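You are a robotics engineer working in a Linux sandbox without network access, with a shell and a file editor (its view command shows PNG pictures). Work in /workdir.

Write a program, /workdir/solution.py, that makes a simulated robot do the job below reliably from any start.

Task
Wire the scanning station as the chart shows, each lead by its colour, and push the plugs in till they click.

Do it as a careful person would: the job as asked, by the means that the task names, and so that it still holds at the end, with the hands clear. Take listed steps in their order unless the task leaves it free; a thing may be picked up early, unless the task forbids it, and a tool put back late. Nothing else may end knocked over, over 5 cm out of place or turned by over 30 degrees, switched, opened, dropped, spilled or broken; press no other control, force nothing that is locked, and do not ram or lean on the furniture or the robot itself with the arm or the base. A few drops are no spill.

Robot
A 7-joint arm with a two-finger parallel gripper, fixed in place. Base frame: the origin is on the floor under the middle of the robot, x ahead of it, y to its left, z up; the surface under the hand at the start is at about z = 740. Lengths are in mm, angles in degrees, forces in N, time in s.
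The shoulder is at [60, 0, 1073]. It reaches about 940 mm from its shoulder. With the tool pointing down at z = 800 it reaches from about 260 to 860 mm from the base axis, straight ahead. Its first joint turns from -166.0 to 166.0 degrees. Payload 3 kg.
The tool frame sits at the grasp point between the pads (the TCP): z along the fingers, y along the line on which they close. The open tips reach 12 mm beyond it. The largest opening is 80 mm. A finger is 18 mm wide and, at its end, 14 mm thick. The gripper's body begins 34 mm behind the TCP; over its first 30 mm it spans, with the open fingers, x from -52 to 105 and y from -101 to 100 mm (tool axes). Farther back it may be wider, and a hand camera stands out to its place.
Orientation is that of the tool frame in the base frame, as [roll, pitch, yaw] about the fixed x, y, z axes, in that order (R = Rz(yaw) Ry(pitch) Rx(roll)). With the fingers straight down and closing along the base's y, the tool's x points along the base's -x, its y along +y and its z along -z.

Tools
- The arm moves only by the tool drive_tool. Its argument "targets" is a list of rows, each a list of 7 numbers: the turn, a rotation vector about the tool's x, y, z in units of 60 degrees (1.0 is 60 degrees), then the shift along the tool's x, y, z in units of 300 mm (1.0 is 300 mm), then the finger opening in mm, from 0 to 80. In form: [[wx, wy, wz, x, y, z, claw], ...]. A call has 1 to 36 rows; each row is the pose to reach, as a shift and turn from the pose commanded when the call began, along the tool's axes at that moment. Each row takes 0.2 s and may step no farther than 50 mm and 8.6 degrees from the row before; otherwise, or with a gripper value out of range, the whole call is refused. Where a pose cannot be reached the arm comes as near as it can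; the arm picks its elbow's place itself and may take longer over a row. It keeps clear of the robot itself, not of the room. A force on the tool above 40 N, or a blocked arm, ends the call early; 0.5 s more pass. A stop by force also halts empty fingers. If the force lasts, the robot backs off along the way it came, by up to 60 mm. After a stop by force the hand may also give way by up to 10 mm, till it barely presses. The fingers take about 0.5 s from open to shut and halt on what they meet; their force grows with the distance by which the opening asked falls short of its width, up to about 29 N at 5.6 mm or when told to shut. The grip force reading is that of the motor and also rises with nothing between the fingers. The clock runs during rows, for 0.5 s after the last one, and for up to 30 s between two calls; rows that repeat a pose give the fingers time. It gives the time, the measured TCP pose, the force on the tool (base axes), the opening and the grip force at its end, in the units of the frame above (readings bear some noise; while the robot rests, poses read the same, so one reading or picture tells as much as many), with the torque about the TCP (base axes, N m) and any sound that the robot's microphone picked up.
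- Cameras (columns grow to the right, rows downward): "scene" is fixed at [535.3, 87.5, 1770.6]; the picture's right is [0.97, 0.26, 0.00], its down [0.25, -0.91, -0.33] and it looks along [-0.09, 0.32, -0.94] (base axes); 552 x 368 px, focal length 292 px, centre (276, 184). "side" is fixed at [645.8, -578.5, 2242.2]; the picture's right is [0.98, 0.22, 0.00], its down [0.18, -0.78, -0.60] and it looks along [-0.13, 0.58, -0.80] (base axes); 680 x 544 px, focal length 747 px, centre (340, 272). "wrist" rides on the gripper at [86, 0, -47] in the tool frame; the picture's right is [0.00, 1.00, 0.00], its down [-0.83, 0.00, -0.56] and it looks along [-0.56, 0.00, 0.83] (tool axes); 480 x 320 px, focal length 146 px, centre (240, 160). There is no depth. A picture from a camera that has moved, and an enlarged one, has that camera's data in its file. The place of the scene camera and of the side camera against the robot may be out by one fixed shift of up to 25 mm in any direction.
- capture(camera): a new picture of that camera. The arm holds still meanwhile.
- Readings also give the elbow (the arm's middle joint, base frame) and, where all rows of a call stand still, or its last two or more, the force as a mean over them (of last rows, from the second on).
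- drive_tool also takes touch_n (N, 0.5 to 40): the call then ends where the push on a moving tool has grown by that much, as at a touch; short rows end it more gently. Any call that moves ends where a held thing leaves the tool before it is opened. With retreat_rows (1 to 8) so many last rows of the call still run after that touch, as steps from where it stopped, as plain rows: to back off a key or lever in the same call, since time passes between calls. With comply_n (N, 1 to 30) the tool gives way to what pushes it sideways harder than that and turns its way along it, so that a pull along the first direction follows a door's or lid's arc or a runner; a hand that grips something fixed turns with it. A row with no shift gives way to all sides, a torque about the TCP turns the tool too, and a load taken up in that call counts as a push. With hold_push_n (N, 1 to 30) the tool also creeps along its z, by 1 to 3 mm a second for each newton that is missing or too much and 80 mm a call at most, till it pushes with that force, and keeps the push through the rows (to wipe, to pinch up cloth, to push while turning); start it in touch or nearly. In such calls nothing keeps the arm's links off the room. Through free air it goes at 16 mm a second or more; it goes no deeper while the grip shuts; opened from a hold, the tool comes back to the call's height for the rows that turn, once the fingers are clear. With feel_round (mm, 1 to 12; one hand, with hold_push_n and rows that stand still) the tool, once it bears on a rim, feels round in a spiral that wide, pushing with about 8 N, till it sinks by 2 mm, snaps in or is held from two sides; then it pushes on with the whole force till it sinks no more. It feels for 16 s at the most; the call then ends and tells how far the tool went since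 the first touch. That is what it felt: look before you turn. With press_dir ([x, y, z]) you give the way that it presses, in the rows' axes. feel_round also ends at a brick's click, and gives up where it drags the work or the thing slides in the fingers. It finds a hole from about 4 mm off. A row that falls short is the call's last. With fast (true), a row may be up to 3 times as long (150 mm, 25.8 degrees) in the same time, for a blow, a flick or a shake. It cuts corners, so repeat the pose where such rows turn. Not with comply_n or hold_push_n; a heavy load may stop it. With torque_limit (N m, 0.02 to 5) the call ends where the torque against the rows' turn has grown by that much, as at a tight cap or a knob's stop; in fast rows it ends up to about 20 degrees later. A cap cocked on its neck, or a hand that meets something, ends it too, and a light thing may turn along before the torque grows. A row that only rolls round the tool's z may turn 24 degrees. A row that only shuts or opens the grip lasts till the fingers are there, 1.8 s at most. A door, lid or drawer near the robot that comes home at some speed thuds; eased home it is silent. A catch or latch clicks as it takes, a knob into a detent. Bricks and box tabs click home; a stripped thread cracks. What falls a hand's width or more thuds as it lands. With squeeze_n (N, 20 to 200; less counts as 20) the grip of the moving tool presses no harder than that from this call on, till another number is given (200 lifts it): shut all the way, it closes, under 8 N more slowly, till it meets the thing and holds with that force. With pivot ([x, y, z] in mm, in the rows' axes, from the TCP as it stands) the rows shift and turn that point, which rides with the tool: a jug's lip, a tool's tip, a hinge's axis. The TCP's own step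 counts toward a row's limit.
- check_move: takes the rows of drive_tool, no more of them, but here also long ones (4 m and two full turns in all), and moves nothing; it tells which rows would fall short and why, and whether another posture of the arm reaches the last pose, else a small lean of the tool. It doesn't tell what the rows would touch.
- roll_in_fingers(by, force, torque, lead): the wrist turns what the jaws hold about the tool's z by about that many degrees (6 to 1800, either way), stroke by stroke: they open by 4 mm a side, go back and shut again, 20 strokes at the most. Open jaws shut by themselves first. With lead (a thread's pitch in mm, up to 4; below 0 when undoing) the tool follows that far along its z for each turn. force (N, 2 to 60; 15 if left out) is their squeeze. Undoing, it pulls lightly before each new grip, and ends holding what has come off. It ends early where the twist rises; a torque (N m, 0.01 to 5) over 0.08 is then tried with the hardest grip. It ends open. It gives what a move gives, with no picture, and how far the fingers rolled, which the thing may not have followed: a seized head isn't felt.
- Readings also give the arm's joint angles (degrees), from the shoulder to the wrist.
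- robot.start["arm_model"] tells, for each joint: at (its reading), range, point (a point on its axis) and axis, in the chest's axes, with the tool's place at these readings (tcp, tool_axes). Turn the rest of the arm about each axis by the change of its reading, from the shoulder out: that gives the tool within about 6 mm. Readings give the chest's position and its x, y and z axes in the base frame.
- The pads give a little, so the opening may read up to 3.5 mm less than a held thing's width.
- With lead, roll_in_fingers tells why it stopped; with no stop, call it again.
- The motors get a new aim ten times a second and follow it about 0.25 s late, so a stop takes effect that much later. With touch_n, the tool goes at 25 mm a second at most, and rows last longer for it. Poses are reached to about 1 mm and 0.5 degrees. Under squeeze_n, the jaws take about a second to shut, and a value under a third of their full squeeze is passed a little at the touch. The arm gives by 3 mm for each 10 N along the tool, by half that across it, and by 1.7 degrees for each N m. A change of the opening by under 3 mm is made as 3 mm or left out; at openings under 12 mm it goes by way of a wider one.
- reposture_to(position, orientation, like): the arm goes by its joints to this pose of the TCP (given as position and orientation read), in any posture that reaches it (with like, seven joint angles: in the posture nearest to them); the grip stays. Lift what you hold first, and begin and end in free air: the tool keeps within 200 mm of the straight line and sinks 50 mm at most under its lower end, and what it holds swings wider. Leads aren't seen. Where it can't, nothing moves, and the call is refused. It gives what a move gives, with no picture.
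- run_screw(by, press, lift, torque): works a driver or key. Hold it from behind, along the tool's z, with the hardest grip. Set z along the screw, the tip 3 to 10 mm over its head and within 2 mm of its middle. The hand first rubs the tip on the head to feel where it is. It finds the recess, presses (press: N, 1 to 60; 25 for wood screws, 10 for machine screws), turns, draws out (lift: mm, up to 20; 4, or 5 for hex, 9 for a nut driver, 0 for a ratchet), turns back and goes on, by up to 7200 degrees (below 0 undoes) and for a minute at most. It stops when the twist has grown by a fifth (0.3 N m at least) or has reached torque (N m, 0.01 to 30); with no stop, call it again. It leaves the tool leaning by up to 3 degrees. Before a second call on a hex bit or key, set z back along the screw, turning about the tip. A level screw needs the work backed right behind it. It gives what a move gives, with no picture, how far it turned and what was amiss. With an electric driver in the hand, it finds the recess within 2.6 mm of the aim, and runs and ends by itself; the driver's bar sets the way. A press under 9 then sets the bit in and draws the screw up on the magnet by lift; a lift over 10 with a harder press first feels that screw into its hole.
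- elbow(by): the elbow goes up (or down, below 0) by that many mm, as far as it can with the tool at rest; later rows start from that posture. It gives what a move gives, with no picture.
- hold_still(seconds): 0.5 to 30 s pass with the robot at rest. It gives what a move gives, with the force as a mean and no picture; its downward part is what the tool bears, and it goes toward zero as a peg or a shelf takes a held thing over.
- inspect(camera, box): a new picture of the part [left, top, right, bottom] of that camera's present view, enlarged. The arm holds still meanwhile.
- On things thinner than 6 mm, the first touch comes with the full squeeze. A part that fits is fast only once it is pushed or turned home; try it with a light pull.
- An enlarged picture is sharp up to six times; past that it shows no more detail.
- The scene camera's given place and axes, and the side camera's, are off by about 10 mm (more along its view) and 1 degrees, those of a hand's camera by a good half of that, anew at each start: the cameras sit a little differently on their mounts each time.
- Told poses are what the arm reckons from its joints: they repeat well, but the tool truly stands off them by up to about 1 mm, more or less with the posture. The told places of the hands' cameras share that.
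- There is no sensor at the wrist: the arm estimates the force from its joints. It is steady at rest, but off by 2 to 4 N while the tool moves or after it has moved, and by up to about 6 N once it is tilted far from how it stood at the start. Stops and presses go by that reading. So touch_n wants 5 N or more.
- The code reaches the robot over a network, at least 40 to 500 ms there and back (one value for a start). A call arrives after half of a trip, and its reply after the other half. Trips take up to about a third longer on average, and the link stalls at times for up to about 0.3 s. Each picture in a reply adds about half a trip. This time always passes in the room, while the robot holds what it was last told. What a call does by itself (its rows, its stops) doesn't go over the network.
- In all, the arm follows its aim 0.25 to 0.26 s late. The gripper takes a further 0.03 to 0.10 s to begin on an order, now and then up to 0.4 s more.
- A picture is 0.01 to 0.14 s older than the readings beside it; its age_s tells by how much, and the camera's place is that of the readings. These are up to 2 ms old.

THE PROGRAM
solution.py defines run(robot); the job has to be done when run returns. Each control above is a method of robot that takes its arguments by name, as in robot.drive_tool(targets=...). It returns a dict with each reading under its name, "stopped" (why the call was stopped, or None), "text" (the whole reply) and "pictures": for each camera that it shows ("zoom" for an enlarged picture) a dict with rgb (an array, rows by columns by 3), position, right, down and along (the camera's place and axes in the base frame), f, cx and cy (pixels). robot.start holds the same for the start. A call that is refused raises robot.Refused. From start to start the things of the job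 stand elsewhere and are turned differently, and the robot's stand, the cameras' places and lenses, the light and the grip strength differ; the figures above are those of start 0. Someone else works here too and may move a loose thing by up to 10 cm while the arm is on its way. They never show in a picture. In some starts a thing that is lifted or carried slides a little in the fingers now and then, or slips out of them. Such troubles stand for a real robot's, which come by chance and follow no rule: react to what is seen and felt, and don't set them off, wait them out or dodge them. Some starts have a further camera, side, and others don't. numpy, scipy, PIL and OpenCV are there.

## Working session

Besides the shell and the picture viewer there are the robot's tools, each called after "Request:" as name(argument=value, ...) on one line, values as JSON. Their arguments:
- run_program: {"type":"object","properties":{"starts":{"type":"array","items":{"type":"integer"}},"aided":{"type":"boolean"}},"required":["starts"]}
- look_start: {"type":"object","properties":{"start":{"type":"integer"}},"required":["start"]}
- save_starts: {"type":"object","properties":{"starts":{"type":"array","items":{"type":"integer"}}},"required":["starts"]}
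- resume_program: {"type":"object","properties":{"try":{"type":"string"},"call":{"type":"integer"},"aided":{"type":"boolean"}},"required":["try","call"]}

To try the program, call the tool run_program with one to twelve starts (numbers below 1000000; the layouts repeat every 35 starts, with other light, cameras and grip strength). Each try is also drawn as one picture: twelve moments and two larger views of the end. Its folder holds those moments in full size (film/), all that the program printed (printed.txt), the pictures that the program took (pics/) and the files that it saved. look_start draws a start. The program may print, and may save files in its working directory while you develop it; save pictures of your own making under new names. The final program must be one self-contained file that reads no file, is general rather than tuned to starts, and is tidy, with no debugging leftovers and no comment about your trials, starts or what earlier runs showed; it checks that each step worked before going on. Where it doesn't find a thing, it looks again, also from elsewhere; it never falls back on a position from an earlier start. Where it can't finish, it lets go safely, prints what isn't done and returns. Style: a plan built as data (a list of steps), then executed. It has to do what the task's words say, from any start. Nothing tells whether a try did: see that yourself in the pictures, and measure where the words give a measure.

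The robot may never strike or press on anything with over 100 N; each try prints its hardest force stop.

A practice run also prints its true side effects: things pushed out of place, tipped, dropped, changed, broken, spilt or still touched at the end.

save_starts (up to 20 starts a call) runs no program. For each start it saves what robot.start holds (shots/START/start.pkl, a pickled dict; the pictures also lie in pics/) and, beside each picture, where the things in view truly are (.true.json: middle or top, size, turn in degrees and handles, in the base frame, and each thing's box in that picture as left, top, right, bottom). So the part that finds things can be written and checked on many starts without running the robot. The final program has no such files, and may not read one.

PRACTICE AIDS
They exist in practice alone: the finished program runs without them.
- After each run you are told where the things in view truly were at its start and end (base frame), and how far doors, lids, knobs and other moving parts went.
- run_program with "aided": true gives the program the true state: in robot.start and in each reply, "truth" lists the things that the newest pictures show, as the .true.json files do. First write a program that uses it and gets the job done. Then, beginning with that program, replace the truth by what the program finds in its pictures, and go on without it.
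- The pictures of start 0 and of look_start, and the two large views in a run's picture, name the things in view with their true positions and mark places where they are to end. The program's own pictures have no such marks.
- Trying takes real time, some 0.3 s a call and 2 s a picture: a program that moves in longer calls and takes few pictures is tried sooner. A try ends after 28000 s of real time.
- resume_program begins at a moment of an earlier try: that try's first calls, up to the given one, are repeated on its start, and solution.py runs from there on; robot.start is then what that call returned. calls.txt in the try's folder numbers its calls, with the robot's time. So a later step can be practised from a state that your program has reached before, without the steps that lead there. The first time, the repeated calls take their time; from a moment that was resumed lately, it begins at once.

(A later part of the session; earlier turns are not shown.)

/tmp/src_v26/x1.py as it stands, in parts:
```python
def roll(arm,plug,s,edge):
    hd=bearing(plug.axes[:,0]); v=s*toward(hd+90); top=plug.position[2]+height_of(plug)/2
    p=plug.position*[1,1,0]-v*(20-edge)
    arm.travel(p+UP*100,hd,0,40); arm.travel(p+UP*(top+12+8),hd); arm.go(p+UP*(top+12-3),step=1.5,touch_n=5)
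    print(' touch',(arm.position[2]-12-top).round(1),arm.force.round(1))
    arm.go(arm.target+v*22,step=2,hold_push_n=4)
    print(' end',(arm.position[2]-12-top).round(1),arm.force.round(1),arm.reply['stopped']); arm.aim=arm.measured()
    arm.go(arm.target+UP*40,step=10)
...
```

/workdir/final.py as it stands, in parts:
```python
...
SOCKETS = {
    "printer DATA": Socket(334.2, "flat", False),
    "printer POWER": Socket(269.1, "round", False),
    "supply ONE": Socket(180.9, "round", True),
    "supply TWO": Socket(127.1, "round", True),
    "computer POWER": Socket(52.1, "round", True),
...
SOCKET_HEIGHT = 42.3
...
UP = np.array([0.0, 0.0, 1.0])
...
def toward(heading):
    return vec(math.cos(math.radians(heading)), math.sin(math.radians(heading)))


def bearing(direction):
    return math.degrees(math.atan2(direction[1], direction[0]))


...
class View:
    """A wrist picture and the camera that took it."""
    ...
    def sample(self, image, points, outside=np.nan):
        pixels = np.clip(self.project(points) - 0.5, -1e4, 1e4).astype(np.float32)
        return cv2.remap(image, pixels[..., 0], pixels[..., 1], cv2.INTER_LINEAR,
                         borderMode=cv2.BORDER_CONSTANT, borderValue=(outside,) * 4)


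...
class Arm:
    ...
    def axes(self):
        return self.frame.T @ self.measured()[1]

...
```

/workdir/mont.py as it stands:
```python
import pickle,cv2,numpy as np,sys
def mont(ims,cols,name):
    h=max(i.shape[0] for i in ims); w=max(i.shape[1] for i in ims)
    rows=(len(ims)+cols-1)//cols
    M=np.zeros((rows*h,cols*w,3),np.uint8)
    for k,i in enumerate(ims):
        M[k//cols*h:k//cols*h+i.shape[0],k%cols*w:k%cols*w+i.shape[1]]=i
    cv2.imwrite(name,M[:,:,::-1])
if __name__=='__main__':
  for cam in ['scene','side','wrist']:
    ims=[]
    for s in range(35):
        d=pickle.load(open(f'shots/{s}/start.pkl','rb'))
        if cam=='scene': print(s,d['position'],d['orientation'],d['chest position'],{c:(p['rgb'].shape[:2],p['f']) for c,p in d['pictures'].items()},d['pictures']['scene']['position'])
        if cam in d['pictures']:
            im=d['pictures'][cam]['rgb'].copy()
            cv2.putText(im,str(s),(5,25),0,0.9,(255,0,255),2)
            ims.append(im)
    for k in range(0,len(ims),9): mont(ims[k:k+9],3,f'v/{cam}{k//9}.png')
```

Request:
run_program(starts=[193,206,189,198,222,225,229,231,235,240], aided=true)

```text
start 193: the program ran to its end; ended at 1303 s after 710 calls; force stops 1, the hardest at 40 N; side effects: none; picture: runs/037_start193/film.png
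truly, at the start (base frame, mm): red lead middle [209.0, 490.0, 743.0]; red plug middle [286.0, 583.0, 746.0], turned -57.0 degrees; red plug middle [325.0, 522.0, 746.0], turned -57.0 degrees; black lead middle [622.0, 168.0, 744.0]; black plug middle [692.0, 266.0, 746.0], turned -49.0 degrees; black plug middle [729.0, 218.0, 746.0], turned -50.0 degrees; green lead middle [362.0, 385.0, 743.0]; green plug middle [430.0, 485.0, 746.0], turned -51.0 degrees; green plug middle [475.0, 429.0, 746.0], turned -51.0 degrees; yellow lead middle [523.0, 213.0, 743.0]; yellow plug middle [541.0, 335.0, 747.0], turned -25.0 degrees; yellow plug middle [606.0, 304.0, 747.0], turned -25.0 degrees; blue lead middle [79.0, 709.0, 743.0]; blue plug middle [186.0, 768.0, 747.0], turned -78.0 degrees; blue plug middle [201.0, 698.0, 747.0], turned -78.0 degrees
truly, at the end (base frame, mm): red lead middle [265.0, 578.0, 759.0]; red plug middle [310.0, 692.0, 782.0], turned -45.0 degrees; red plug middle [373.0, 629.0, 782.0], turned -44.0 degrees; black lead middle [351.0, 492.0, 762.0]; black plug middle [410.0, 592.0, 782.0], turned -45.0 degrees; black plug middle [463.0, 538.0, 783.0], turned -46.0 degrees; green lead middle [309.0, 551.0, 763.0]; green plug middle [264.0, 738.0, 782.0], turned -45.0 degrees; green plug middle [500.0, 502.0, 782.0], turned -46.0 degrees; yellow lead middle [566.0, 290.0, 756.0]; yellow plug middle [538.0, 466.0, 782.0], turned -45.0 degrees; yellow plug middle [741.0, 263.0, 782.0], turned -45.0 degrees; blue lead middle [542.0, 302.0, 760.0]; blue plug middle [575.0, 429.0, 782.0], turned -45.0 degrees; blue plug middle [654.0, 350.0, 782.0], turned -45.0 degrees
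Trying again: the blue plug slipped out of the fingers.
Trying again: the hand had no room to take the blue plug.
Trying again: the hand had no room to take the blue plug.
Trying again: the hand had no room to take the blue plug.
Trying again: the blue plug slipped out of the fingers.
All ten plugs are home.

start 206: the program ran to its end; ended at 1353 s after 842 calls; force stops 5, the hardest at 40 N; side effects: none; picture: runs/037_start206/film.png
truly, at the start (base frame, mm): red lead middle [300.0, 463.0, 744.0]; red plug middle [352.0, 579.0, 746.0], turned -36.0 degrees; red plug middle [393.0, 526.0, 746.0], turned -36.0 degrees; black lead middle [630.0, 132.0, 743.0]; black plug middle [724.0, 207.0, 746.0], turned -68.0 degrees; black plug middle [750.0, 140.0, 746.0], turned -68.0 degrees; green lead middle [429.0, 390.0, 743.0]; green plug middle [490.0, 495.0, 746.0], turned -47.0 degrees; green plug middle [539.0, 442.0, 746.0], turned -47.0 degrees; yellow lead middle [591.0, 262.0, 743.0]; yellow plug middle [595.0, 385.0, 747.0], turned -19.0 degrees; yellow plug middle [663.0, 362.0, 747.0], turned -19.0 degrees; blue lead middle [230.0, 520.0, 743.0]; blue plug middle [229.0, 644.0, 747.0], turned -15.0 degrees; blue plug middle [297.0, 620.0, 747.0], turned -14.0 degrees
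truly, at the end (base frame, mm): red lead middle [335.0, 578.0, 759.0]; red plug middle [381.0, 692.0, 782.0], turned -45.0 degrees; red plug middle [443.0, 629.0, 783.0], turned -45.0 degrees; black lead middle [421.0, 493.0, 761.0]; black plug middle [481.0, 592.0, 782.0], turned -45.0 degrees; black plug middle [534.0, 539.0, 782.0], turned -45.0 degrees; green lead middle [380.0, 551.0, 762.0]; green plug middle [335.0, 738.0, 782.0], turned -45.0 degrees; green plug middle [571.0, 502.0, 782.0], turned -45.0 degrees; yellow lead middle [639.0, 286.0, 757.0]; yellow plug middle [609.0, 466.0, 782.0], turned -45.0 degrees; yellow plug middle [812.0, 264.0, 782.0], turned -46.0 degrees; blue lead middle [613.0, 301.0, 760.0]; blue plug middle [646.0, 430.0, 782.0], turned -45.0 degrees; blue plug middle [725.0, 350.0, 782.0], turned -45.0 degrees
Trying again: the hand had no room to take the red plug.
Trying again: the hand had no room to take the red plug.
Trying again: something kept the fingers from the red cord.
Trying again: the hand had no room to take the red plug.
Trying again: something kept the fingers from the red cord.
Trying again: the hand had no room to take the red plug.
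Trying again: the hand had no room to take the red plug.
Trying again: the hand had no room to take the red plug.
Trying again: the hand had no room to take the yellow plug.
Trying again: something kept the fingers from the yellow plug.
Trying again: the yellow plug sits badly in the fingers.
All ten plugs are home.

start 189: the program ran to its end; ended at 1157 s after 625 calls; force stops 0; side effects: none; picture: runs/037_start189/film.png
truly, at the start (base frame, mm): red lead middle [405.0, 378.0, 743.0]; red plug middle [386.0, 498.0, 746.0], turned -9.0 degrees; red plug middle [458.0, 487.0, 746.0], turned -9.0 degrees; black lead middle [749.0, 34.0, 743.0]; black plug middle [724.0, 152.0, 746.0], turned -6.0 degrees; black plug middle [796.0, 145.0, 746.0], turned -6.0 degrees; green lead middle [542.0, 320.0, 743.0]; green plug middle [589.0, 432.0, 746.0], turned -40.0 degrees; green plug middle [644.0, 385.0, 746.0], turned -40.0 degrees; yellow lead middle [652.0, 156.0, 743.0]; yellow plug middle [660.0, 292.0, 747.0], turned -18.0 degrees; yellow plug middle [729.0, 269.0, 747.0], turned -18.0 degrees; blue lead middle [188.0, 624.0, 743.0]; blue plug middle [270.0, 715.0, 747.0], turned -59.0 degrees; blue plug middle [307.0, 654.0, 747.0], turned -59.0 degrees
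truly, at the end (base frame, mm): red lead middle [371.0, 543.0, 759.0]; red plug middle [416.0, 657.0, 782.0], turned -45.0 degrees; red plug middle [478.0, 594.0, 782.0], turned -45.0 degrees; black lead middle [456.0, 458.0, 761.0]; black plug middle [517.0, 556.0, 782.0], turned -45.0 degrees; black plug middle [570.0, 503.0, 782.0], turned -45.0 degrees; green lead middle [414.0, 517.0, 763.0]; green plug middle [370.0, 702.0, 782.0], turned -45.0 degrees; green plug middle [606.0, 467.0, 782.0], turned -47.0 degrees; yellow lead middle [664.0, 247.0, 759.0]; yellow plug middle [645.0, 431.0, 782.0], turned -45.0 degrees; yellow plug middle [847.0, 228.0, 782.0], turned -46.0 degrees; blue lead middle [647.0, 267.0, 761.0]; blue plug middle [681.0, 394.0, 782.0], turned -45.0 degrees; blue plug middle [760.0, 315.0, 782.0], turned -45.0 degrees
Trying again: the hand had no room to take the black plug.
Trying again: the hand had no room to take the green plug.
All ten plugs are home.

start 198: the program ran to its end; ended at 1164 s after 648 calls; force stops 1, the hardest at 40 N; side effects: none; picture: runs/037_start198/film.png
truly, at the start (base frame, mm): red lead middle [311.0, 505.0, 743.0]; red plug middle [344.0, 621.0, 746.0], turned -33.0 degrees; red plug middle [404.0, 582.0, 746.0], turned -33.0 degrees; black lead middle [618.0, 76.0, 742.0]; black plug middle [649.0, 196.0, 747.0], turned -31.0 degrees; black plug middle [710.0, 152.0, 746.0], turned -32.0 degrees; green lead middle [481.0, 391.0, 743.0]; green plug middle [540.0, 497.0, 746.0], turned -46.0 degrees; green plug middle [590.0, 445.0, 746.0], turned -46.0 degrees; yellow lead middle [615.0, 201.0, 743.0]; yellow plug middle [626.0, 323.0, 747.0], turned -22.0 degrees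; yellow plug middle [693.0, 296.0, 747.0], turned -22.0 degrees; blue lead middle [186.0, 669.0, 743.0]; blue plug middle [251.0, 772.0, 747.0], turned -49.0 degrees; blue plug middle [298.0, 718.0, 747.0], turned -49.0 degrees
truly, at the end (base frame, mm): red lead middle [334.0, 580.0, 759.0]; red plug middle [381.0, 692.0, 782.0], turned -45.0 degrees; red plug middle [443.0, 630.0, 782.0], turned -45.0 degrees; black lead middle [421.0, 493.0, 761.0]; black plug middle [481.0, 592.0, 782.0], turned -45.0 degrees; black plug middle [534.0, 539.0, 782.0], turned -45.0 degrees; green lead middle [380.0, 551.0, 762.0]; green plug middle [335.0, 738.0, 782.0], turned -44.0 degrees; green plug middle [571.0, 502.0, 782.0], turned -46.0 degrees; yellow lead middle [637.0, 290.0, 756.0]; yellow plug middle [609.0, 466.0, 782.0], turned -45.0 degrees; yellow plug middle [812.0, 263.0, 782.0], turned -45.0 degrees; blue lead middle [612.0, 303.0, 760.0]; blue plug middle [646.0, 429.0, 782.0], turned -45.0 degrees; blue plug middle [725.0, 350.0, 782.0], turned -45.0 degrees
Trying again: the hand had no room to take the green plug.
Trying again: the hand had no room to take the black plug.
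Trying again: the hand had no room to take the green plug.
All ten plugs are home.

start 222: the program ran to its end; ended at 1231 s after 677 calls; force stops 1, the hardest at 94 N; side effects: none; picture: runs/037_start222/film.png
truly, at the start (base frame, mm): red lead middle [365.0, 398.0, 744.0]; red plug middle [403.0, 512.0, 746.0], turned -36.0 degrees; red plug middle [462.0, 470.0, 746.0], turned -36.0 degrees; black lead middle [619.0, 167.0, 745.0]; black plug middle [682.0, 276.0, 746.0], turned -56.0 degrees; black plug middle [722.0, 217.0, 746.0], turned -56.0 degrees; green lead middle [399.0, 296.0, 743.0]; green plug middle [469.0, 396.0, 747.0], turned -53.0 degrees; green plug middle [513.0, 338.0, 746.0], turned -53.0 degrees; yellow lead middle [496.0, 155.0, 742.0]; yellow plug middle [544.0, 269.0, 747.0], turned -40.0 degrees; yellow plug middle [599.0, 223.0, 747.0], turned -40.0 degrees; blue lead middle [124.0, 486.0, 741.0]; blue plug middle [209.0, 573.0, 747.0], turned -62.0 degrees; blue plug middle [244.0, 510.0, 747.0], turned -62.0 degrees
truly, at the end (base frame, mm): red lead middle [335.0, 508.0, 760.0]; red plug middle [381.0, 621.0, 782.0], turned -45.0 degrees; red plug middle [443.0, 559.0, 782.0], turned -45.0 degrees; black lead middle [433.0, 408.0, 762.0]; black plug middle [481.0, 521.0, 782.0], turned -45.0 degrees; black plug middle [534.0, 468.0, 782.0], turned -45.0 degrees; green lead middle [379.0, 480.0, 764.0]; green plug middle [335.0, 667.0, 782.0], turned -44.0 degrees; green plug middle [571.0, 431.0, 782.0], turned -45.0 degrees; yellow lead middle [639.0, 217.0, 756.0]; yellow plug middle [609.0, 396.0, 782.0], turned -45.0 degrees; yellow plug middle [812.0, 193.0, 782.0], turned -45.0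 degrees; blue lead middle [612.0, 231.0, 760.0]; blue plug middle [646.0, 359.0, 782.0], turned -45.0 degrees; blue plug middle [725.0, 280.0, 782.0], turned -45.0 degrees
Trying again: the fingers did not close on the yellow plug alone.
All ten plugs are home.

start 225: the program ran to its end; ended at 1373 s after 702 calls; force stops 0; side effects: none; picture: runs/037_start225/film.png
truly, at the start (base frame, mm): red lead middle [197.0, 519.0, 743.0]; red plug middle [294.0, 591.0, 746.0], turned -71.0 degrees; red plug middle [318.0, 523.0, 746.0], turned -71.0 degrees; black lead middle [556.0, 92.0, 742.0]; black plug middle [627.0, 190.0, 746.0], turned -53.0 degrees; black plug middle [670.0, 132.0, 746.0], turned -53.0 degrees; green lead middle [450.0, 308.0, 743.0]; green plug middle [457.0, 430.0, 746.0], turned -21.0 degrees; green plug middle [531.0, 403.0, 747.0], turned -25.0 degrees; yellow lead middle [504.0, 274.0, 744.0]; yellow plug middle [590.0, 363.0, 747.0], turned -62.0 degrees; yellow plug middle [624.0, 299.0, 747.0], turned -61.0 degrees; blue lead middle [114.0, 615.0, 743.0]; blue plug middle [153.0, 730.0, 747.0], turned -36.0 degrees; blue plug middle [212.0, 688.0, 747.0], turned -36.0 degrees
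truly, at the end (base frame, mm): red lead middle [262.0, 581.0, 759.0]; red plug middle [310.0, 692.0, 782.0], turned -45.0 degrees; red plug middle [372.0, 630.0, 782.0], turned -45.0 degrees; black lead middle [351.0, 492.0, 761.0]; black plug middle [411.0, 592.0, 782.0], turned -45.0 degrees; black plug middle [464.0, 539.0, 783.0], turned -45.0 degrees; green lead middle [309.0, 552.0, 763.0]; green plug middle [264.0, 738.0, 782.0], turned -45.0 degrees; green plug middle [500.0, 502.0, 782.0], turned -45.0 degrees; yellow lead middle [562.0, 292.0, 756.0]; yellow plug middle [538.0, 466.0, 782.0], turned -45.0 degrees; yellow plug middle [741.0, 263.0, 782.0], turned -45.0 degrees; blue lead middle [542.0, 301.0, 760.0]; blue plug middle [575.0, 430.0, 782.0], turned -45.0 degrees; blue plug middle [654.0, 350.0, 782.0], turned -45.0 degrees
Trying again: the hand had no room to take the blue plug.
Trying again: something kept the fingers from the yellow cord.
Trying again: the hand had no room to take the green plug.
Trying again: something kept the fingers from the yellow cord.
Trying again: the hand had no room to take the yellow plug.
Trying again: the hand had no room to take the yellow plug.
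All ten plugs are home.

start 229: the program ran to its end; ended at 3268 s after 1692 calls; force stops 2, the hardest at 40 N; side effects: none; picture: runs/037_start229/film.png
truly, at the start (base frame, mm): red lead middle [414.0, 373.0, 743.0]; red plug middle [473.0, 478.0, 746.0], turned -47.0 degrees; red plug middle [522.0, 426.0, 746.0], turned -47.0 degrees; black lead middle [676.0, 56.0, 744.0]; black plug middle [745.0, 157.0, 746.0], turned -49.0 degrees; black plug middle [786.0, 99.0, 746.0], turned -54.0 degrees; green lead middle [527.0, 215.0, 744.0]; green plug middle [559.0, 329.0, 746.0], turned -29.0 degrees; green plug middle [621.0, 294.0, 746.0], turned -32.0 degrees; yellow lead middle [583.0, 128.0, 743.0]; yellow plug middle [644.0, 238.0, 748.0], turned -47.0 degrees; yellow plug middle [691.0, 182.0, 747.0], turned -45.0 degrees; blue lead middle [211.0, 544.0, 743.0]; blue plug middle [279.0, 645.0, 747.0], turned -51.0 degrees; blue plug middle [324.0, 590.0, 747.0], turned -51.0 degrees
truly, at the end (base frame, mm): red lead middle [502.0, 423.0, 774.0]; red plug middle [414.0, 583.0, 782.0], turned -43.0 degrees; red plug middle [561.0, 260.0, 749.0], turned 42.0 degrees; black lead middle [458.0, 385.0, 760.0]; black plug middle [517.0, 486.0, 782.0], turned -45.0 degrees; black plug middle [569.0, 432.0, 782.0], turned -45.0 degrees; green lead middle [476.0, 435.0, 771.0]; green plug middle [370.0, 631.0, 782.0], turned -44.0 degrees; green plug middle [606.0, 395.0, 781.0], turned -43.0 degrees; yellow lead middle [667.0, 198.0, 753.0]; yellow plug middle [644.0, 361.0, 781.0], turned -47.0 degrees; yellow plug middle [847.0, 158.0, 782.0], turned -46.0 degrees; blue lead middle [630.0, 281.0, 768.0]; blue plug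 middle [679.0, 323.0, 782.0], turned 131.0 degrees; blue plug middle [760.0, 245.0, 782.0], turned -46.0 degrees
hing kept the fingers from the green plug.
Trying again: something kept the fingers from the blue plug.
Trying again: the fingers did not close on the blue plug alone.
Trying again: something kept the fingers from the blue cord.
Trying again: the fingers did not close on the blue plug alone.
Trying again: something kept the fingers from the blue plug.
Trying again: the hand had no room to take the blue plug.
Trying again: the yellow plug sits badly in the fingers.
Trying again: the hand had no room to take the blue plug.
Trying again: the blue plug lay awkwardly.
Trying again: the blue lead caught on something.
Trying again: something kept the fingers from the blue plug.
Trying again: the blue lead caught on something.
Trying again: something kept the fingers from the blue plug.
The plug in printer DATA has come loose.
The plug in printer POWER has come loose.
The plug in supply ONE has come loose.
Trying again: the hand had no room to take the red plug.
Trying again: something kept the fingers from the red plug.
Trying again: something kept the fingers from the red plug.
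Trying again: something kept the fingers from the red cord.
Trying again: something kept the fingers from the red plug.
Trying again: something kept the fingers from the red plug.
Trying again: the hand had no room to take the red plug.
Trying again: something kept the fingers from the red plug.
Trying again: the red lead caught on something.
The plug in printer POWER has come loose.
Trying again: the fingers did not close on the red plug alone.
Trying again: the fingers did not close on the red plug alone.
Trying again: the red plug is not where it was seen.
Trying again: the hand had no room to take the red plug.
Trying again: the fingers did not close on the red plug alone.
Trying again: the fingers did not close on the red plug alone.
Trying again: the hand had no room to take the red plug.
Trying again: the fingers did not close on the red plug alone.
Trying again: the fingers did not close on the red plug alone.
Trying again: the fingers did not close on the red plug alone.
Trying again: the hand had no room to take the red plug.
Trying again: the fingers did not close on the red plug alone.
Trying again: the fingers did not close on the red plug alone.
Trying again: the hand had no room to take the red plug.
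Trying again: the fingers did not close on the red plug alone.
Trying again: the fingers did not close on the red plug alone.
Not done: red to printer POWER, red to supply ONE

start 231: the program ran to its end; ended at 2711 s after 1604 calls; force stops 1, the hardest at 40 N; side effects: none; picture: runs/037_start231/film.png
truly, at the start (base frame, mm): red lead middle [266.0, 442.0, 744.0]; red plug middle [292.0, 561.0, 746.0], turned -30.0 degrees; red plug middle [355.0, 524.0, 747.0], turned -27.0 degrees; black lead middle [534.0, 182.0, 744.0]; black plug middle [628.0, 260.0, 747.0], turned -67.0 degrees; black plug middle [654.0, 189.0, 746.0], turned -69.0 degrees; green lead middle [302.0, 432.0, 743.0]; green plug middle [409.0, 490.0, 746.0], turned -78.0 degrees; green plug middle [423.0, 419.0, 746.0], turned -78.0 degrees; yellow lead middle [491.0, 247.0, 744.0]; yellow plug middle [506.0, 369.0, 747.0], turned -23.0 degrees; yellow plug middle [572.0, 341.0, 747.0], turned -22.0 degrees; blue lead middle [132.0, 492.0, 742.0]; blue plug middle [131.0, 614.0, 747.0], turned -17.0 degrees; blue plug middle [200.0, 593.0, 747.0], turned -17.0 degrees
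truly, at the end (base frame, mm): red lead middle [320.0, 563.0, 770.0]; red plug middle [309.0, 690.0, 782.0], turned -42.0 degrees; red plug middle [370.0, 628.0, 782.0], turned -45.0 degrees; black lead middle [354.0, 488.0, 761.0]; black plug middle [411.0, 592.0, 782.0], turned -45.0 degrees; black plug middle [464.0, 539.0, 783.0], turned -45.0 degrees; green lead middle [314.0, 540.0, 759.0]; green plug middle [264.0, 738.0, 782.0], turned -45.0 degrees; green plug middle [500.0, 502.0, 782.0], turned -46.0 degrees; yellow lead middle [569.0, 287.0, 756.0]; yellow plug middle [539.0, 466.0, 782.0], turned -45.0 degrees; yellow plug middle [741.0, 263.0, 782.0], turned -45.0 degrees; blue lead middle [541.0, 302.0, 760.0]; blue plug middle [575.0, 429.0, 782.0], turned -45.0 degrees; blue plug middle [654.0, 350.0, 782.0], turned -45.0 degrees
g kept the fingers from the yellow plug.
Trying again: something kept the fingers from the yellow plug.
Trying again: the hand had no room to take the yellow plug.
Trying again: something kept the fingers from the yellow plug.
Trying again: something kept the fingers from the yellow plug.
Trying again: something kept the fingers from the yellow plug.
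Trying again: something kept the fingers from the yellow cord.
Trying again: something kept the fingers from the yellow plug.
Trying again: something kept the fingers from the yellow plug.
Trying again: the hand had no room to take the yellow plug.
Trying again: the green plug is not where it was seen.
Trying again: no loose green plug is in sight.
Trying again: the fingers did not close on the green plug alone.
The plug in printer POWER has come loose.
The plug in supply ONE has come loose.
Trying again: the red plug is not where it was seen.
Trying again: no loose red plug is in sight.
Trying again: no loose red plug is in sight.
Trying again: the red plug is not where it was seen.
Trying again: the red plug is not where it was seen.
Trying again: no loose red plug is in sight.
Trying again: no loose red plug is in sight.
Trying again: the red plug is not where it was seen.
Trying again: the red plug is not where it was seen.
Trying again: no loose red plug is in sight.
Trying again: the red plug is not where it was seen.
Trying again: the red plug is not where it was seen.
Trying again: no loose red plug is in sight.
Trying again: the red plug is not where it was seen.
Trying again: no loose red plug is in sight.
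Trying again: the red plug is not where it was seen.
Trying again: the red plug is not where it was seen.
Trying again: the red plug is not where it was seen.
Trying again: the red plug is not where it was seen.
Trying again: no loose red plug is in sight.
Trying again: the red plug is not where it was seen.
Trying again: no loose red plug is in sight.
Trying again: the red plug is not where it was seen.
Trying again: the red plug is not where it was seen.
Trying again: the red plug is not where it was seen.
Trying again: the red plug is not where it was seen.
Trying again: the red plug is not where it was seen.
Trying again: no loose red plug is in sight.
Trying again: the red plug is not where it was seen.
Trying again: no loose red plug is in sight.
Trying again: no loose red plug is in sight.
Trying again: the red plug is not where it was seen.
Not done: red to printer POWER, red to supply ONE

start 235: the program ran to its end; ended at 1179 s after 656 calls; force stops 0; side effects: none; picture: runs/037_start235/film.png
truly, at the start (base frame, mm): red lead middle [298.0, 462.0, 743.0]; red plug middle [290.0, 583.0, 746.0], turned -14.0 degrees; red plug middle [360.0, 566.0, 746.0], turned -14.0 degrees; black lead middle [558.0, 193.0, 744.0]; black plug middle [657.0, 264.0, 746.0], turned -72.0 degrees; black plug middle [678.0, 196.0, 746.0], turned -71.0 degrees; green lead middle [384.0, 305.0, 744.0]; green plug middle [422.0, 423.0, 746.0], turned -34.0 degrees; green plug middle [482.0, 378.0, 746.0], turned -36.0 degrees; yellow lead middle [489.0, 217.0, 744.0]; yellow plug middle [522.0, 337.0, 748.0], turned -32.0 degrees; yellow plug middle [583.0, 295.0, 748.0], turned -31.0 degrees; blue lead middle [176.0, 560.0, 743.0]; blue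 plug middle [187.0, 681.0, 747.0], turned -22.0 degrees; blue plug middle [253.0, 654.0, 747.0], turned -22.0 degrees
truly, at the end (base frame, mm): red lead middle [263.0, 580.0, 759.0]; red plug middle [310.0, 692.0, 782.0], turned -45.0 degrees; red plug middle [372.0, 629.0, 783.0], turned -45.0 degrees; black lead middle [351.0, 492.0, 762.0]; black plug middle [410.0, 591.0, 782.0], turned -45.0 degrees; black plug middle [463.0, 539.0, 783.0], turned -45.0 degrees; green lead middle [309.0, 551.0, 762.0]; green plug middle [264.0, 738.0, 782.0], turned -44.0 degrees; green plug middle [500.0, 502.0, 782.0], turned -45.0 degrees; yellow lead middle [569.0, 287.0, 756.0]; yellow plug middle [538.0, 466.0, 782.0], turned -45.0 degrees; yellow plug middle [741.0, 263.0, 782.0], turned -46.0 degrees; blue lead middle [541.0, 303.0, 760.0]; blue plug middle [575.0, 430.0, 782.0], turned -45.0 degrees; blue plug middle [654.0, 350.0, 782.0], turned -45.0 degrees
Trying again: the hand had no room to take the red plug.
All ten plugs are home.

start 240: the program ran to its end; ended at 24 s after 19 calls; force stops 0; side effects: none; picture: runs/037_start240/film.png
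truly, at the start (base frame, mm): red lead middle [178.0, 550.0, 744.0]; red plug middle [267.0, 632.0, 747.0], turned -65.0 degrees; red plug middle [297.0, 566.0, 746.0], turned -65.0 degrees; black lead middle [552.0, 228.0, 744.0]; black plug middle [643.0, 308.0, 746.0], turned -67.0 degrees; black plug middle [672.0, 242.0, 746.0], turned -67.0 degrees; green lead middle [307.0, 460.0, 743.0]; green plug middle [392.0, 546.0, 746.0], turned -62.0 degrees; green plug middle [426.0, 482.0, 746.0], turned -62.0 degrees; yellow lead middle [430.0, 288.0, 743.0]; yellow plug middle [467.0, 409.0, 747.0], turned -33.0 degrees; yellow plug middle [532.0, 358.0, 747.0], turned -38.0 degrees; blue lead middle [142.0, 624.0, 744.0]; blue plug middle [161.0, 745.0, 747.0], turned -26.0 degrees; blue plug middle [225.0, 713.0, 747.0], turned -25.0 degrees
truly, at the end (base frame, mm): red lead middle [178.0, 550.0, 744.0]; red plug middle [267.0, 632.0, 747.0], turned -65.0 degrees; red plug middle [297.0, 566.0, 746.0], turned -65.0 degrees; black lead middle [552.0, 228.0, 744.0]; black plug middle [643.0, 308.0, 746.0], turned -67.0 degrees; black plug middle [672.0, 242.0, 746.0], turned -67.0 degrees; green lead middle [307.0, 460.0, 743.0]; green plug middle [392.0, 546.0, 746.0], turned -62.0 degrees; green plug middle [426.0, 482.0, 746.0], turned -62.0 degrees; yellow lead middle [430.0, 288.0, 743.0]; yellow plug middle [467.0, 409.0, 747.0], turned -33.0 degrees; yellow plug middle [532.0, 358.0, 747.0], turned -38.0 degrees; blue lead middle [142.0, 624.0, 744.0]; blue plug middle [161.0, 745.0, 747.0], turned -26.0 degrees; blue plug middle [225.0, 713.0, 747.0], turned -25.0 degrees
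Stopped: the hand did not get where it was sent.
Not done: red to printer POWER, red to supply ONE, green to printer DATA, green to computer PRINT, yellow to reader DATA, yellow to computer READ, blue to scale DATA, blue to computer WEIGH, black to supply TWO, black to computer POWER
```

```bash
cd /workdir; cut -c1-330 runs/037_start240/dev.log; tail -6 runs/037_start240/calls.txt; for s in 222 206 193 198 229 231; do echo "## $s"; grep -B2 -A1 "stop:" runs/037_start$s/dev.log | grep -v "changed by as much" | grep -B2 -A1 "stop:" | cut -c1-200 | head -24; done
```

```text
[0|0] row 0.59 [800.0, -29.0, 0.0] -46.012369554970405
[3|4] row 0.67 [800.0, -24.0, 0.0] -45.706620122823715
[18|21]   SHORT ['row 1 (row 1: the arm is stretched; short by 24.0 mm and 0.0 degrees)'] [12.4, 71.5, -5.0, 27.6, 4.6, 81.1, 55.7]
[18|21]   elbow 27.6
[18|23] SETBACK the hand did not get where it was sent gap 80.0
[19|23]   elbow 30.4
14 18.6 s drive_tool
15 18.7 s inspect
16 21.4 s drive_tool
17 21.5 s inspect
18 22.6 s drive_tool
19 23.5 s drive_tool
## 222
[185|315] seen q=0.93 yellow [-143.5, -167.0, 6.8] hd=5 pitch=0.6 roll=0.6 side=0  TRUE [-143.7, -167.3, 4.8] hd=5 tilt=90
[185|315] grip skew=0 lean=0 open=30 slide=0 z=14.5
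[190|322]   stop: stopped in row 2: the force on the tool passed its limit at 94 N (the readings are from af [-2.5, -0.8, 5.7] 0.0 [-141.2, -168.1, 24.6]
[190|323]   closed 0.0 0.0
## 206
[36|44] took [-1.8, 0.0, 7.8] 0.2
[38|48] move red -> [-52.0, -27.0]
[40|56]   stop: stopped in row 3: the force on the tool passed its limit at 40 N (the readings are from af [-0.9, 0.1, -0.3] 12.4 [-51.8, -27.8, 28.2]
[55|76] seen q=0.94 red [-116.0, 193.2, 6.3] hd=61 pitch=-0.2 roll=-0.7 side=0  TRUE [-116.0, 194.2, 5.6] hd=61 tilt=90
--
[319|471] grip None
[319|471] NUDGE [-75.0, -45.0, 26.0] -20 0 by [-36.0, -17.0]
[324|477]   stop: stopped in row 5: the force on the tool passed its limit at 40 N (the readings are from af [1.5, 0.1, 1.2] 0.0 [-82.5, -48.4, 24.5]
[325|480] SETBACK the hand had no room to take the red plug gap 0.0
--
[357|521] grip None
[357|521] NUDGE [-75.0, -44.0, 26.0] -17 0 by [-35.0, -18.0]
[362|527]   stop: stopped in row 5: the force on the tool passed its limit at 40 N (the readings are from af [-0.4, -0.6, 2.6] 0.1 [-80.3, -46.2, 24.8]
[363|530] SETBACK the hand had no room to take the red plug gap 0.0
--
[401|584] grip None
[401|584] NUDGE [-137.0, -0.0, 27.0] -54 0 by [14.0, -37.0]
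[406|592]   stop: stopped in row 4: the force on the tool passed its limit at 40 N (the readings are from af [0.3, -0.3, 1.3] 0.1 [-134.6, -4.3, 24.9]
[407|594] SETBACK the hand had no room to take the red plug gap 0.0
--
[476|694] seen q=0.88 yellow [-160.1, -4.4, 8.9] hd=51 pitch=-4.7 roll=0.1 side=0  TRUE [-160.3, -3.7, 8.6] hd=50 tilt=82
[476|694] grip skew=0 lean=0 open=22 slide=0 z=16.8
[480|699]   stop: stopped in row 8: the force on the tool passed its limit at 40 N (the readings are from af [-0.8, 0.4, -0.7] 22.4 [-160.6, -7.3, 20.1]
[480|701] SETBACK something kept the fingers from the yellow plug gap 22.4
## 193
[36|53]   closed 15.2 26.6
[36|53] took [-2.5, -0.0, 7.6] 0.1
[38|54]   stop: stopped in row 2: the held thing left the tool; the commanded pose is now the measured one [0.2, -1.4, 0.7] 0.0 [-101.4, 359.1, 42.5]
[38|56] SETBACK the blue plug slipped out of the fingers gap 0.0
--
[178|293] grip None
[178|293] NUDGE [-157.0, 233.0, 27.0] 3 0 by [8.0, 39.0]
[183|301]   stop: stopped in row 9: the force on the tool passed its limit at 40 N (the readings are from af [-0.6, 0.2, 2.6] 0.0 [-153.0, 251.8, 26.5]
[184|305] SETBACK the hand had no room to take the blue plug gap 0.0
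--
[252|417]   closed 15.2 25.4
[252|417] took [-2.7, -0.0, 7.4] 3.9
[254|418]   stop: stopped in row 2: the held thing left the tool; the commanded pose is now the measured one [-0.9, -1.7, 0.7] 0.0 [-136.9, 207.6, 54.2]
[254|420] SETBACK the blue plug slipped out of the fingers gap 0.0
## 198
[36|48] took [0.2, 0.0, 10.6] 13.8
[38|51] move green -> [-49.0, 210.0]
[42|63]   stop: stopped in row 2: the force on the tool passed its limit at 40 N (the readings are from af [-0.9, 0.0, 0.5] 29.2 [-49.4, 209.8, 28.3]
[56|84] seen q=0.97 green [-42.4, -41.0, 5.9] hd=-61 pitch=-0.7 roll=2.0 side=0  TRUE [-42.2, -39.9, 6.7] hd=-61 tilt=90
## 229
[817|1545] grip None
[817|1545] NUDGE [-72.0, 320.0, 36.0] 110 0 by [-40.0, -3.0]
[822|1555]   stop: stopped in row 10: the force on the tool passed its limit at 40 N (the readings are from a [-0.3, 0.3, 1.1] 0.0 [-94.8, 317.0, 26.3]
[823|1560] SETBACK the hand had no room to take the blue plug gap 0.0
--
[1427|2775] grip skew=0 lean=0 open=27 slide=0 z=17.0
[1427|2775] NUDGE [-145.0, -62.0, 29.0] -91 0 by [-39.0, 11.0]
[1432|2784]   stop: stopped in row 5: the force on the tool passed its limit at 40 N (the readings are from af [-1.9, 1.1, 0.4] 0.0 [-155.1, -58.9, 27.3]
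[1433|2788] SETBACK the hand had no room to take the red plug gap 0.0
## 231
[177|306] grip None
[177|306] NUDGE [-142.0, 274.0, 27.0] -15 0 by [-20.0, -35.0]
[182|314]   stop: stopped in row 12: the force on the tool passed its limit at 40 N (the readings are from a [-0.7, 0.8, 4.1] 0.0 [-156.4, 249.1, 26.4]
[183|318] SETBACK the hand had no room to take the blue plug gap 0.0
```

```bash
cd /workdir; ls runs/037_start240/pics | head -30; python - <<'E'
import glob,cv2,numpy as np
from mont import mont
fs=sorted(glob.glob('runs/037_start240/pics/*wrist*.png'))[:2]+sorted(glob.glob('runs/037_start240/pics/*zoom*.png'))[:2]
print(fs)
mont([cv2.resize(cv2.imread(f)[:,:,::-1],(480,320)) for f in fs],2,'v/s.png')
E
head -8 runs/037_start240/calls.txt
```

```text
000_scene.json
000_scene.png
000_side.json
000_side.png
000_wrist.json
000_wrist.png
003_wrist.json
003_wrist.png
006_zoom.json
006_zoom.png
008_zoom.json
008_zoom.png
010_zoom.json
010_zoom.png
013_zoom.json
013_zoom.png
015_zoom.json
015_zoom.png
017_zoom.json
017_zoom.png
020_zoom.json
020_zoom.png
['runs/037_start240/pics/000_wrist.png', 'runs/037_start240/pics/003_wrist.png', 'runs/037_start240/pics/006_zoom.png', 'runs/037_start240/pics/008_zoom.png']
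1 3.1 s drive_tool
2 4.3 s drive_tool
3 4.4 s capture
4 9.0 s drive_tool
5 9.1 s inspect
6 10.9 s drive_tool
7 11.0 s inspect
8 12.8 s drive_tool
```

View /workdir/v/s.png

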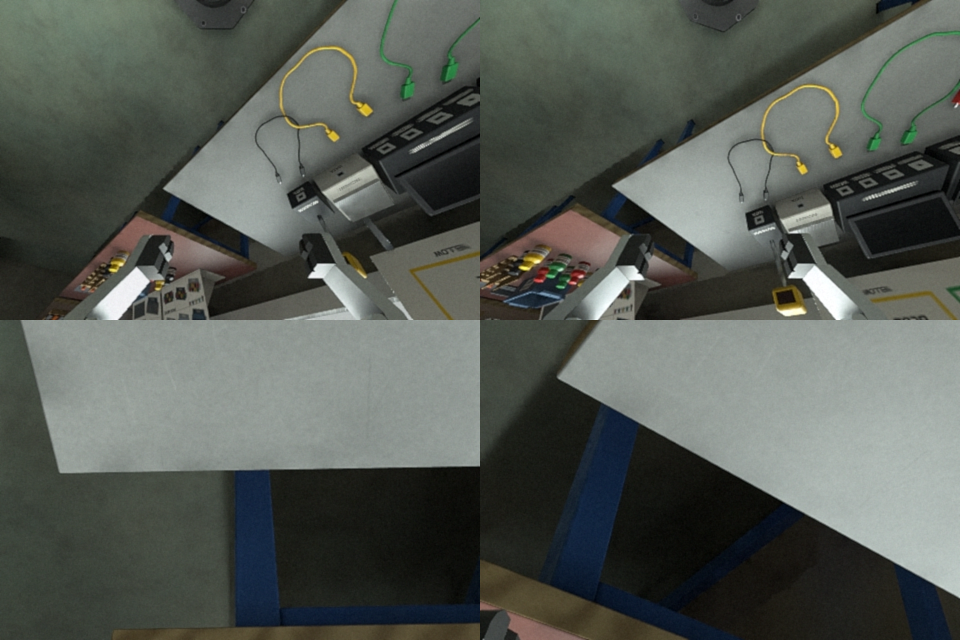

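```bash
cd /workdir; ls shots | wc -l; ls shots | tr '\n' ' '; ls runs | wc -l; cat runs/037_start240/pics/003_wrist.json; grep -h "\] row" runs/*/dev.log | awk '{print $1, $3}' | sed 's/|.*\]//' | awk '{k=($1=="[0")?"first":"later"; printf "%s %.1f\n",k,$2}' | sort | uniq -c; nproc
```

```text
35
0 1 10 11 12 13 14 15 16 17 18 19 2 20 21 22 23 24 25 26 27 28 29 3 30 31 32 33 34 4 5 6 7 8 9 152
{"position": [372.6, 95.7, 1057.7], "right": [-0.2464, 0.9692, 0.0027], "down": [0.8025, 0.2024, 0.5613], "along": [0.5434, 0.1405, -0.8276], "f": 145.6, "cx": 240.0, "cy": 160.0, "age_s": 0.026}      2 first 0.3
      1 first 0.5
      4 first 0.6
     11 first 0.7
     14 first 0.8
     30 first 0.9
     52 first 1.0
      1 later 0.2
      1 later 0.3
      2 later 0.6
      9 later 0.7
     11 later 0.8
     20 later 0.9
     76 later 1.0
2
```

```bash
cd /workdir/src; cat > t12.py <<'E'
import sys,glob,json,re,pickle,numpy as np,cv2
sys.path.insert(0,'/workdir'); from final import *
class A: frame=np.eye(3); origin=UP*740; mount=np.zeros(6)
data={}; lay={}
for f in sorted(glob.glob('/workdir/runs/*/dev.log')):
    s=int(f.split('start')[1].split('/')[0]); m=re.findall(r'station (\d+) (\[.*?\]) (\S+)',open(f).read())
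    if m and int(m[-1][0])>20: lay[s%35]=(np.array(eval(m[-1][1])),float(m[-1][2]))
for d in sorted(glob.glob('/workdir/runs/*'))+sorted(glob.glob('/workdir/shots/*')):
    s=int(re.findall(r'\d+',d)[-1])
    if s%35 not in lay: continue
    for k,p in enumerate(sorted(glob.glob(d+'/pics/00[0-4]_wrist.png'))[:2]):
        j=json.load(open(p[:-3]+'json')); j={a:np.array(b) if isinstance(b,list) else b for a,b in j.items()}
        if j['position'][2]<1000 or (s,k) in data: continue
        j['rgb']=cv2.imread(p)[:,:,::-1]; data[s,k]=(j,lay[s%35])
pickle.dump(data,open('/tmp/rows.pk','wb')); print(len(data),len(lay))
E
python t12.py
cat > t13.py <<'E'
import sys,pickle,numpy as np,cv2
sys.path.insert(0,'/workdir'); from final import *
cv2.setNumThreads(1)
class A: frame=np.eye(3); origin=UP*740; mount=np.zeros(6)
data=pickle.load(open('/tmp/rows.pk','rb'))
def scores(view,T):
    shade = np.log(view.rgb.min(2) + 12); cell=3.
    ahead, across = np.arange(90, 600, cell), np.arange(-660, 661, cell)
    framed = [round(s.y / cell) for s in SOCKETS.values() if s.framed]
    facing = bearing(view.axes[:, 1] + view.axes[:, 2]); R=np.zeros((3,2))
    for heading in facing + np.arange(-60, 61,1.0):
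        floor = (view.eye * [1, 1, 0] + ahead[:, None, None] * toward(heading)+ across[None, :, None] * toward(heading + 90))
        hole, under, over, case = (view.sample(shade, floor + UP * (SOCKET_HEIGHT + rise)) for rise in (0, -7.5, 7.5, 17))
        l,r=np.roll(hole, 3, 1),np.roll(hole, -3, 1)
        plate = (l+r + under + over) / 4
        case = np.maximum(np.maximum(np.roll(hole, 7, 1), np.roll(hole, -7, 1)), case)
        near=(np.linalg.norm((floor-T[0])[...,:2],axis=2)<30)&(abs(heading-T[1])<6)
        m0 = np.nan_to_num(np.clip(np.minimum(plate - case, 3 * (plate - hole)), 0, 0.5)) * 2
        m2 = np.nan_to_num(np.clip(np.minimum(np.minimum(plate - case, 3 * (plate - hole)),2*(np.minimum(l,r)-case)), 0, 0.5)) * 2
        fin=lambda m:(cv2.dilate(m, np.ones((3, 3))) + 0.2 * m) / 1.2
        a=fin(m0); b=(a-np.minimum(np.roll(a,8,1),np.roll(a,-8,1))).clip(0)
        for i,m in enumerate((a,b,fin(m2))):
            total = np.mean([np.roll(m, -shift, 1) for shift in framed], 0)
            R[i]=np.maximum(R[i],[(total*near).max(),(total*~near).max()])
    return R
def one(k): return k,scores(View(data[k][0],A),data[k][1])
if __name__=='__main__':
    from multiprocessing import Pool
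    with Pool(2) as P: out=dict(P.map(one,list(data)))
    pickle.dump(out,open('/tmp/rows_out.pk','wb'))
E
time python t13.py; python - <<'E'
import pickle,numpy as np
o=pickle.load(open('/tmp/rows_out.pk','rb'))
for k in (0,1):
    R=np.array([v for (s,j),v in o.items() if j==k]); print('pic',k,len(R))
    for i in range(3): print('  variant',i,'true pct',np.percentile(R[:,i,0],[0,3,10,25,50]).round(2),'false pct',np.percentile(R[:,i,1],[50,90,97,100]).round(2),'wrong',(R[:,i,0]<=R[:,i,1]).sum())
for k,v in o.items():
    if v[1,0]<.55 or v[0,1]>.58: print(k,v.round(2).tolist())
E
```

```text
257 35
pic 0 144
  variant 0 true pct [0.32 0.55 0.7  0.83 0.91] false pct [0.57 0.71 0.79 0.91] wrong 3
  variant 1 true pct [0.32 0.55 0.7  0.83 0.91] false pct [0.57 0.66 0.69 0.73] wrong 0
  variant 2 true pct [0.32 0.55 0.68 0.83 0.91] false pct [0.57 0.59 0.67 0.72] wrong 0
pic 1 113
  variant 0 true pct [0.57 0.68 0.79 0.9  0.98] false pct [0.59 0.72 0.77 0.81] wrong 1
  variant 1 true pct [0.57 0.68 0.79 0.9  0.98] false pct [0.59 0.67 0.7  0.72] wrong 0
  variant 2 true pct [0.57 0.67 0.71 0.86 0.98] false pct [0.58 0.62 0.67 0.69] wrong 0
(1, 0) [[0.87, 0.78], [0.87, 0.73], [0.68, 0.55]]
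(0, 0) [[0.86, 0.58], [0.86, 0.58], [0.86, 0.58]]
(2, 0) [[1.0, 0.58], [1.0, 0.58], [1.0, 0.58]]
(2, 1) [[0.92, 0.6], [0.92, 0.6], [0.92, 0.58]]
(8, 0) [[0.71, 0.68], [0.71, 0.56], [0.71, 0.54]]
(8, 1) [[1.0, 0.75], [1.0, 0.71], [0.98, 0.65]]
(39, 0) [[0.35, 0.23], [0.35, 0.23], [0.33, 0.23]]
(40, 1) [[1.0, 0.61], [1.0, 0.61], [1.0, 0.58]]
(41, 1) [[0.98, 0.64], [0.98, 0.64], [0.98, 0.58]]
(42, 1) [[0.81, 0.58], [0.81, 0.58], [0.71, 0.53]]
(44, 1) [[0.97, 0.6], [0.97, 0.6], [0.97, 0.58]]
(47, 1) [[0.97, 0.59], [0.97, 0.59], [0.97, 0.58]]
(49, 1) [[1.0, 0.58], [1.0, 0.58], [1.0, 0.58]]
(50, 0) [[0.99, 0.77], [0.99, 0.69], [0.99, 0.67]]
(50, 1) [[0.98, 0.73], [0.98, 0.67], [0.98, 0.62]]
(52, 1) [[1.0, 0.59], [1.0, 0.59], [1.0, 0.59]]
(53, 0) [[1.0, 0.65], [1.0, 0.65], [1.0, 0.65]]
(53, 1) [[1.0, 0.68], [1.0, 0.62], [1.0, 0.6]]
(54, 0) [[1.0, 0.66], [1.0, 0.66], [1.0, 0.64]]
(54, 1) [[1.0, 0.64], [1.0, 0.61], [1.0, 0.59]]
(55, 0) [[0.93, 0.62], [0.93, 0.62], [0.93, 0.57]]
(55, 1) [[0.94, 0.72], [0.94, 0.66], [0.94, 0.62]]
(56, 0) [[0.86, 0.74], [0.86, 0.59], [0.86, 0.59]]
(56, 1) [[1.0, 0.72], [1.0, 0.72], [1.0, 0.69]]
(58, 0) [[1.0, 0.71], [1.0, 0.71], [0.98, 0.59]]
(58, 1) [[0.99, 0.65], [0.99, 0.65], [0.99, 0.62]]
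(61, 1) [[1.0, 0.64], [1.0, 0.64], [1.0, 0.6]]
(65, 0) [[0.97, 0.71], [0.97, 0.66], [0.97, 0.58]]
(65, 1) [[1.0, 0.73], [1.0, 0.65], [1.0, 0.58]]
(67, 0) [[0.9, 0.59], [0.9, 0.59], [0.9, 0.57]]
(67, 1) [[0.85, 0.66], [0.85, 0.66], [0.83, 0.57]]
(68, 0) [[0.85, 0.69], [0.85, 0.69], [0.85, 0.69]]
(68, 1) [[0.98, 0.65], [0.98, 0.65], [0.94, 0.6]]
(69, 0) [[0.95, 0.61], [0.95, 0.59], [0.95, 0.57]]
(69, 1) [[0.9, 0.81], [0.9, 0.62], [0.85, 0.61]]
(100, 1) [[0.79, 0.59], [0.79, 0.59], [0.79, 0.56]]
(71, 0) [[0.83, 0.63], [0.83, 0.62], [0.83, 0.62]]
(71, 1) [[0.78, 0.65], [0.78, 0.61], [0.67, 0.57]]
(77, 0) [[0.55, 0.34], [0.55, 0.34], [0.55, 0.34]]
(82, 1) [[1.0, 0.59], [1.0, 0.59], [1.0, 0.57]]
(85, 0) [[0.86, 0.65], [0.86, 0.65], [0.86, 0.57]]
(85, 1) [[0.92, 0.74], [0.92, 0.67], [0.89, 0.61]]
(87, 1) [[0.98, 0.59], [0.98, 0.59], [0.98, 0.58]]
(92, 0) [[1.0, 0.67], [1.0, 0.67], [1.0, 0.58]]
(92, 1) [[1.0, 0.62], [1.0, 0.62], [1.0, 0.58]]
(98, 1) [[0.89, 0.63], [0.89, 0.63], [0.8, 0.62]]
(106, 0) [[1.0, 0.8], [1.0, 0.68], [1.0, 0.67]]
(106, 1) [[1.0, 0.78], [1.0, 0.64], [1.0, 0.62]]
(114, 0) [[0.71, 0.64], [0.71, 0.56], [0.71, 0.43]]
(114, 1) [[1.0, 0.65], [1.0, 0.65], [1.0, 0.63]]
(127, 0) [[1.0, 0.91], [1.0, 0.7], [0.98, 0.64]]
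(127, 1) [[0.98, 0.81], [0.98, 0.7], [0.95, 0.66]]
(137, 1) [[0.94, 0.6], [0.94, 0.6], [0.89, 0.58]]
(109, 0) [[1.0, 0.58], [1.0, 0.58], [1.0, 0.58]]
(109, 1) [[0.96, 0.59], [0.96, 0.59], [0.96, 0.59]]
(126, 0) [[1.0, 0.71], [1.0, 0.6], [1.0, 0.58]]
(126, 1) [[1.0, 0.71], [1.0, 0.71], [0.98, 0.67]]
(146, 1) [[1.0, 0.69], [1.0, 0.69], [1.0, 0.63]]
(150, 0) [[1.0, 0.58], [1.0, 0.58], [1.0, 0.57]]
(150, 1) [[1.0, 0.62], [1.0, 0.62], [1.0, 0.6]]
(151, 1) [[0.98, 0.63], [0.98, 0.63], [0.97, 0.57]]
(156, 1) [[1.0, 0.61], [1.0, 0.61], [1.0, 0.58]]
(158, 0) [[0.83, 0.66], [0.83, 0.64], [0.83, 0.59]]
(158, 1) [[0.81, 0.7], [0.81, 0.69], [0.81, 0.63]]
(163, 0) [[0.84, 0.68], [0.84, 0.61], [0.64, 0.52]]
(163, 1) [[1.0, 0.69], [1.0, 0.69], [1.0, 0.64]]
(166, 1) [[0.72, 0.6], [0.72, 0.6], [0.69, 0.55]]
(171, 1) [[1.0, 0.6], [1.0, 0.6], [1.0, 0.58]]
(175, 1) [[0.94, 0.72], [0.94, 0.67], [0.67, 0.56]]
(181, 0) [[1.0, 0.62], [1.0, 0.58], [1.0, 0.58]]
(181, 1) [[1.0, 0.77], [1.0, 0.68], [0.99, 0.6]]
(186, 0) [[0.54, 0.37], [0.54, 0.37], [0.54, 0.37]]
(188, 0) [[0.32, 0.23], [0.32, 0.23], [0.32, 0.23]]
(191, 0) [[0.99, 0.6], [0.99, 0.6], [0.99, 0.57]]
(191, 1) [[1.0, 0.64], [1.0, 0.64], [1.0, 0.59]]
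(193, 1) [[1.0, 0.6], [1.0, 0.6], [1.0, 0.58]]
(198, 0) [[1.0, 0.65], [1.0, 0.65], [1.0, 0.63]]
(198, 1) [[1.0, 0.68], [1.0, 0.68], [1.0, 0.68]]
(199, 0) [[0.89, 0.65], [0.88, 0.65], [0.85, 0.64]]
(202, 1) [[0.89, 0.73], [0.89, 0.58], [0.89, 0.58]]
(206, 1) [[0.98, 0.6], [0.98, 0.6], [0.98, 0.6]]
(209, 1) [[0.98, 0.65], [0.98, 0.65], [0.98, 0.57]]
(211, 1) [[1.0, 0.59], [1.0, 0.59], [1.0, 0.57]]
(213, 0) [[0.57, 0.6], [0.57, 0.46], [0.57, 0.45]]
(213, 1) [[0.71, 0.63], [0.71, 0.5], [0.71, 0.44]]
(216, 0) [[1.0, 0.64], [1.0, 0.62], [1.0, 0.57]]
(216, 1) [[1.0, 0.64], [1.0, 0.64], [1.0, 0.58]]
(218, 1) [[1.0, 0.62], [1.0, 0.62], [0.99, 0.57]]
(219, 0) [[0.98, 0.62], [0.98, 0.62], [0.95, 0.58]]
(219, 1) [[1.0, 0.62], [1.0, 0.62], [1.0, 0.58]]
(220, 1) [[1.0, 0.63], [1.0, 0.63], [1.0, 0.58]]
(221, 1) [[1.0, 0.62], [1.0, 0.62], [1.0, 0.61]]
(222, 0) [[0.86, 0.64], [0.86, 0.57], [0.86, 0.57]]
(222, 1) [[1.0, 0.66], [1.0, 0.66], [1.0, 0.64]]
(225, 0) [[0.86, 0.83], [0.86, 0.67], [0.86, 0.64]]
(225, 1) [[1.0, 0.69], [1.0, 0.67], [0.98, 0.6]]
(229, 0) [[1.0, 0.58], [1.0, 0.58], [1.0, 0.58]]
(229, 1) [[0.98, 0.62], [0.98, 0.62], [0.95, 0.59]]
(231, 1) [[1.0, 0.59], [1.0, 0.59], [1.0, 0.59]]
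(235, 1) [[0.98, 0.78], [0.98, 0.68], [0.95, 0.68]]
(240, 0) [[0.55, 0.59], [0.55, 0.43], [0.55, 0.43]]
(240, 1) [[0.61, 0.67], [0.61, 0.52], [0.58, 0.52]]
(12, 0) [[0.98, 0.58], [0.98, 0.58], [0.98, 0.58]]
(14, 0) [[0.57, 0.6], [0.57, 0.5], [0.57, 0.44]]
(18, 0) [[1.0, 0.79], [1.0, 0.67], [1.0, 0.67]]
(20, 0) [[1.0, 0.8], [1.0, 0.69], [1.0, 0.68]]
(22, 0) [[0.83, 0.72], [0.83, 0.72], [0.83, 0.72]]
(26, 0) [[0.81, 0.71], [0.79, 0.68], [0.74, 0.58]]
(3, 0) [[1.0, 0.58], [1.0, 0.58], [1.0, 0.58]]
(31, 0) [[1.0, 0.77], [1.0, 0.65], [1.0, 0.57]]
(4, 0) [[1.0, 0.73], [1.0, 0.69], [1.0, 0.68]]
(5, 0) [[0.83, 0.61], [0.83, 0.57], [0.82, 0.57]]
(6, 0) [[0.95, 0.78], [0.95, 0.68], [0.95, 0.59]]
(7, 0) [[0.45, 0.29], [0.45, 0.29], [0.45, 0.29]]
real	6m7.086s
user	9m5.933s
sys	2m7.217s
```

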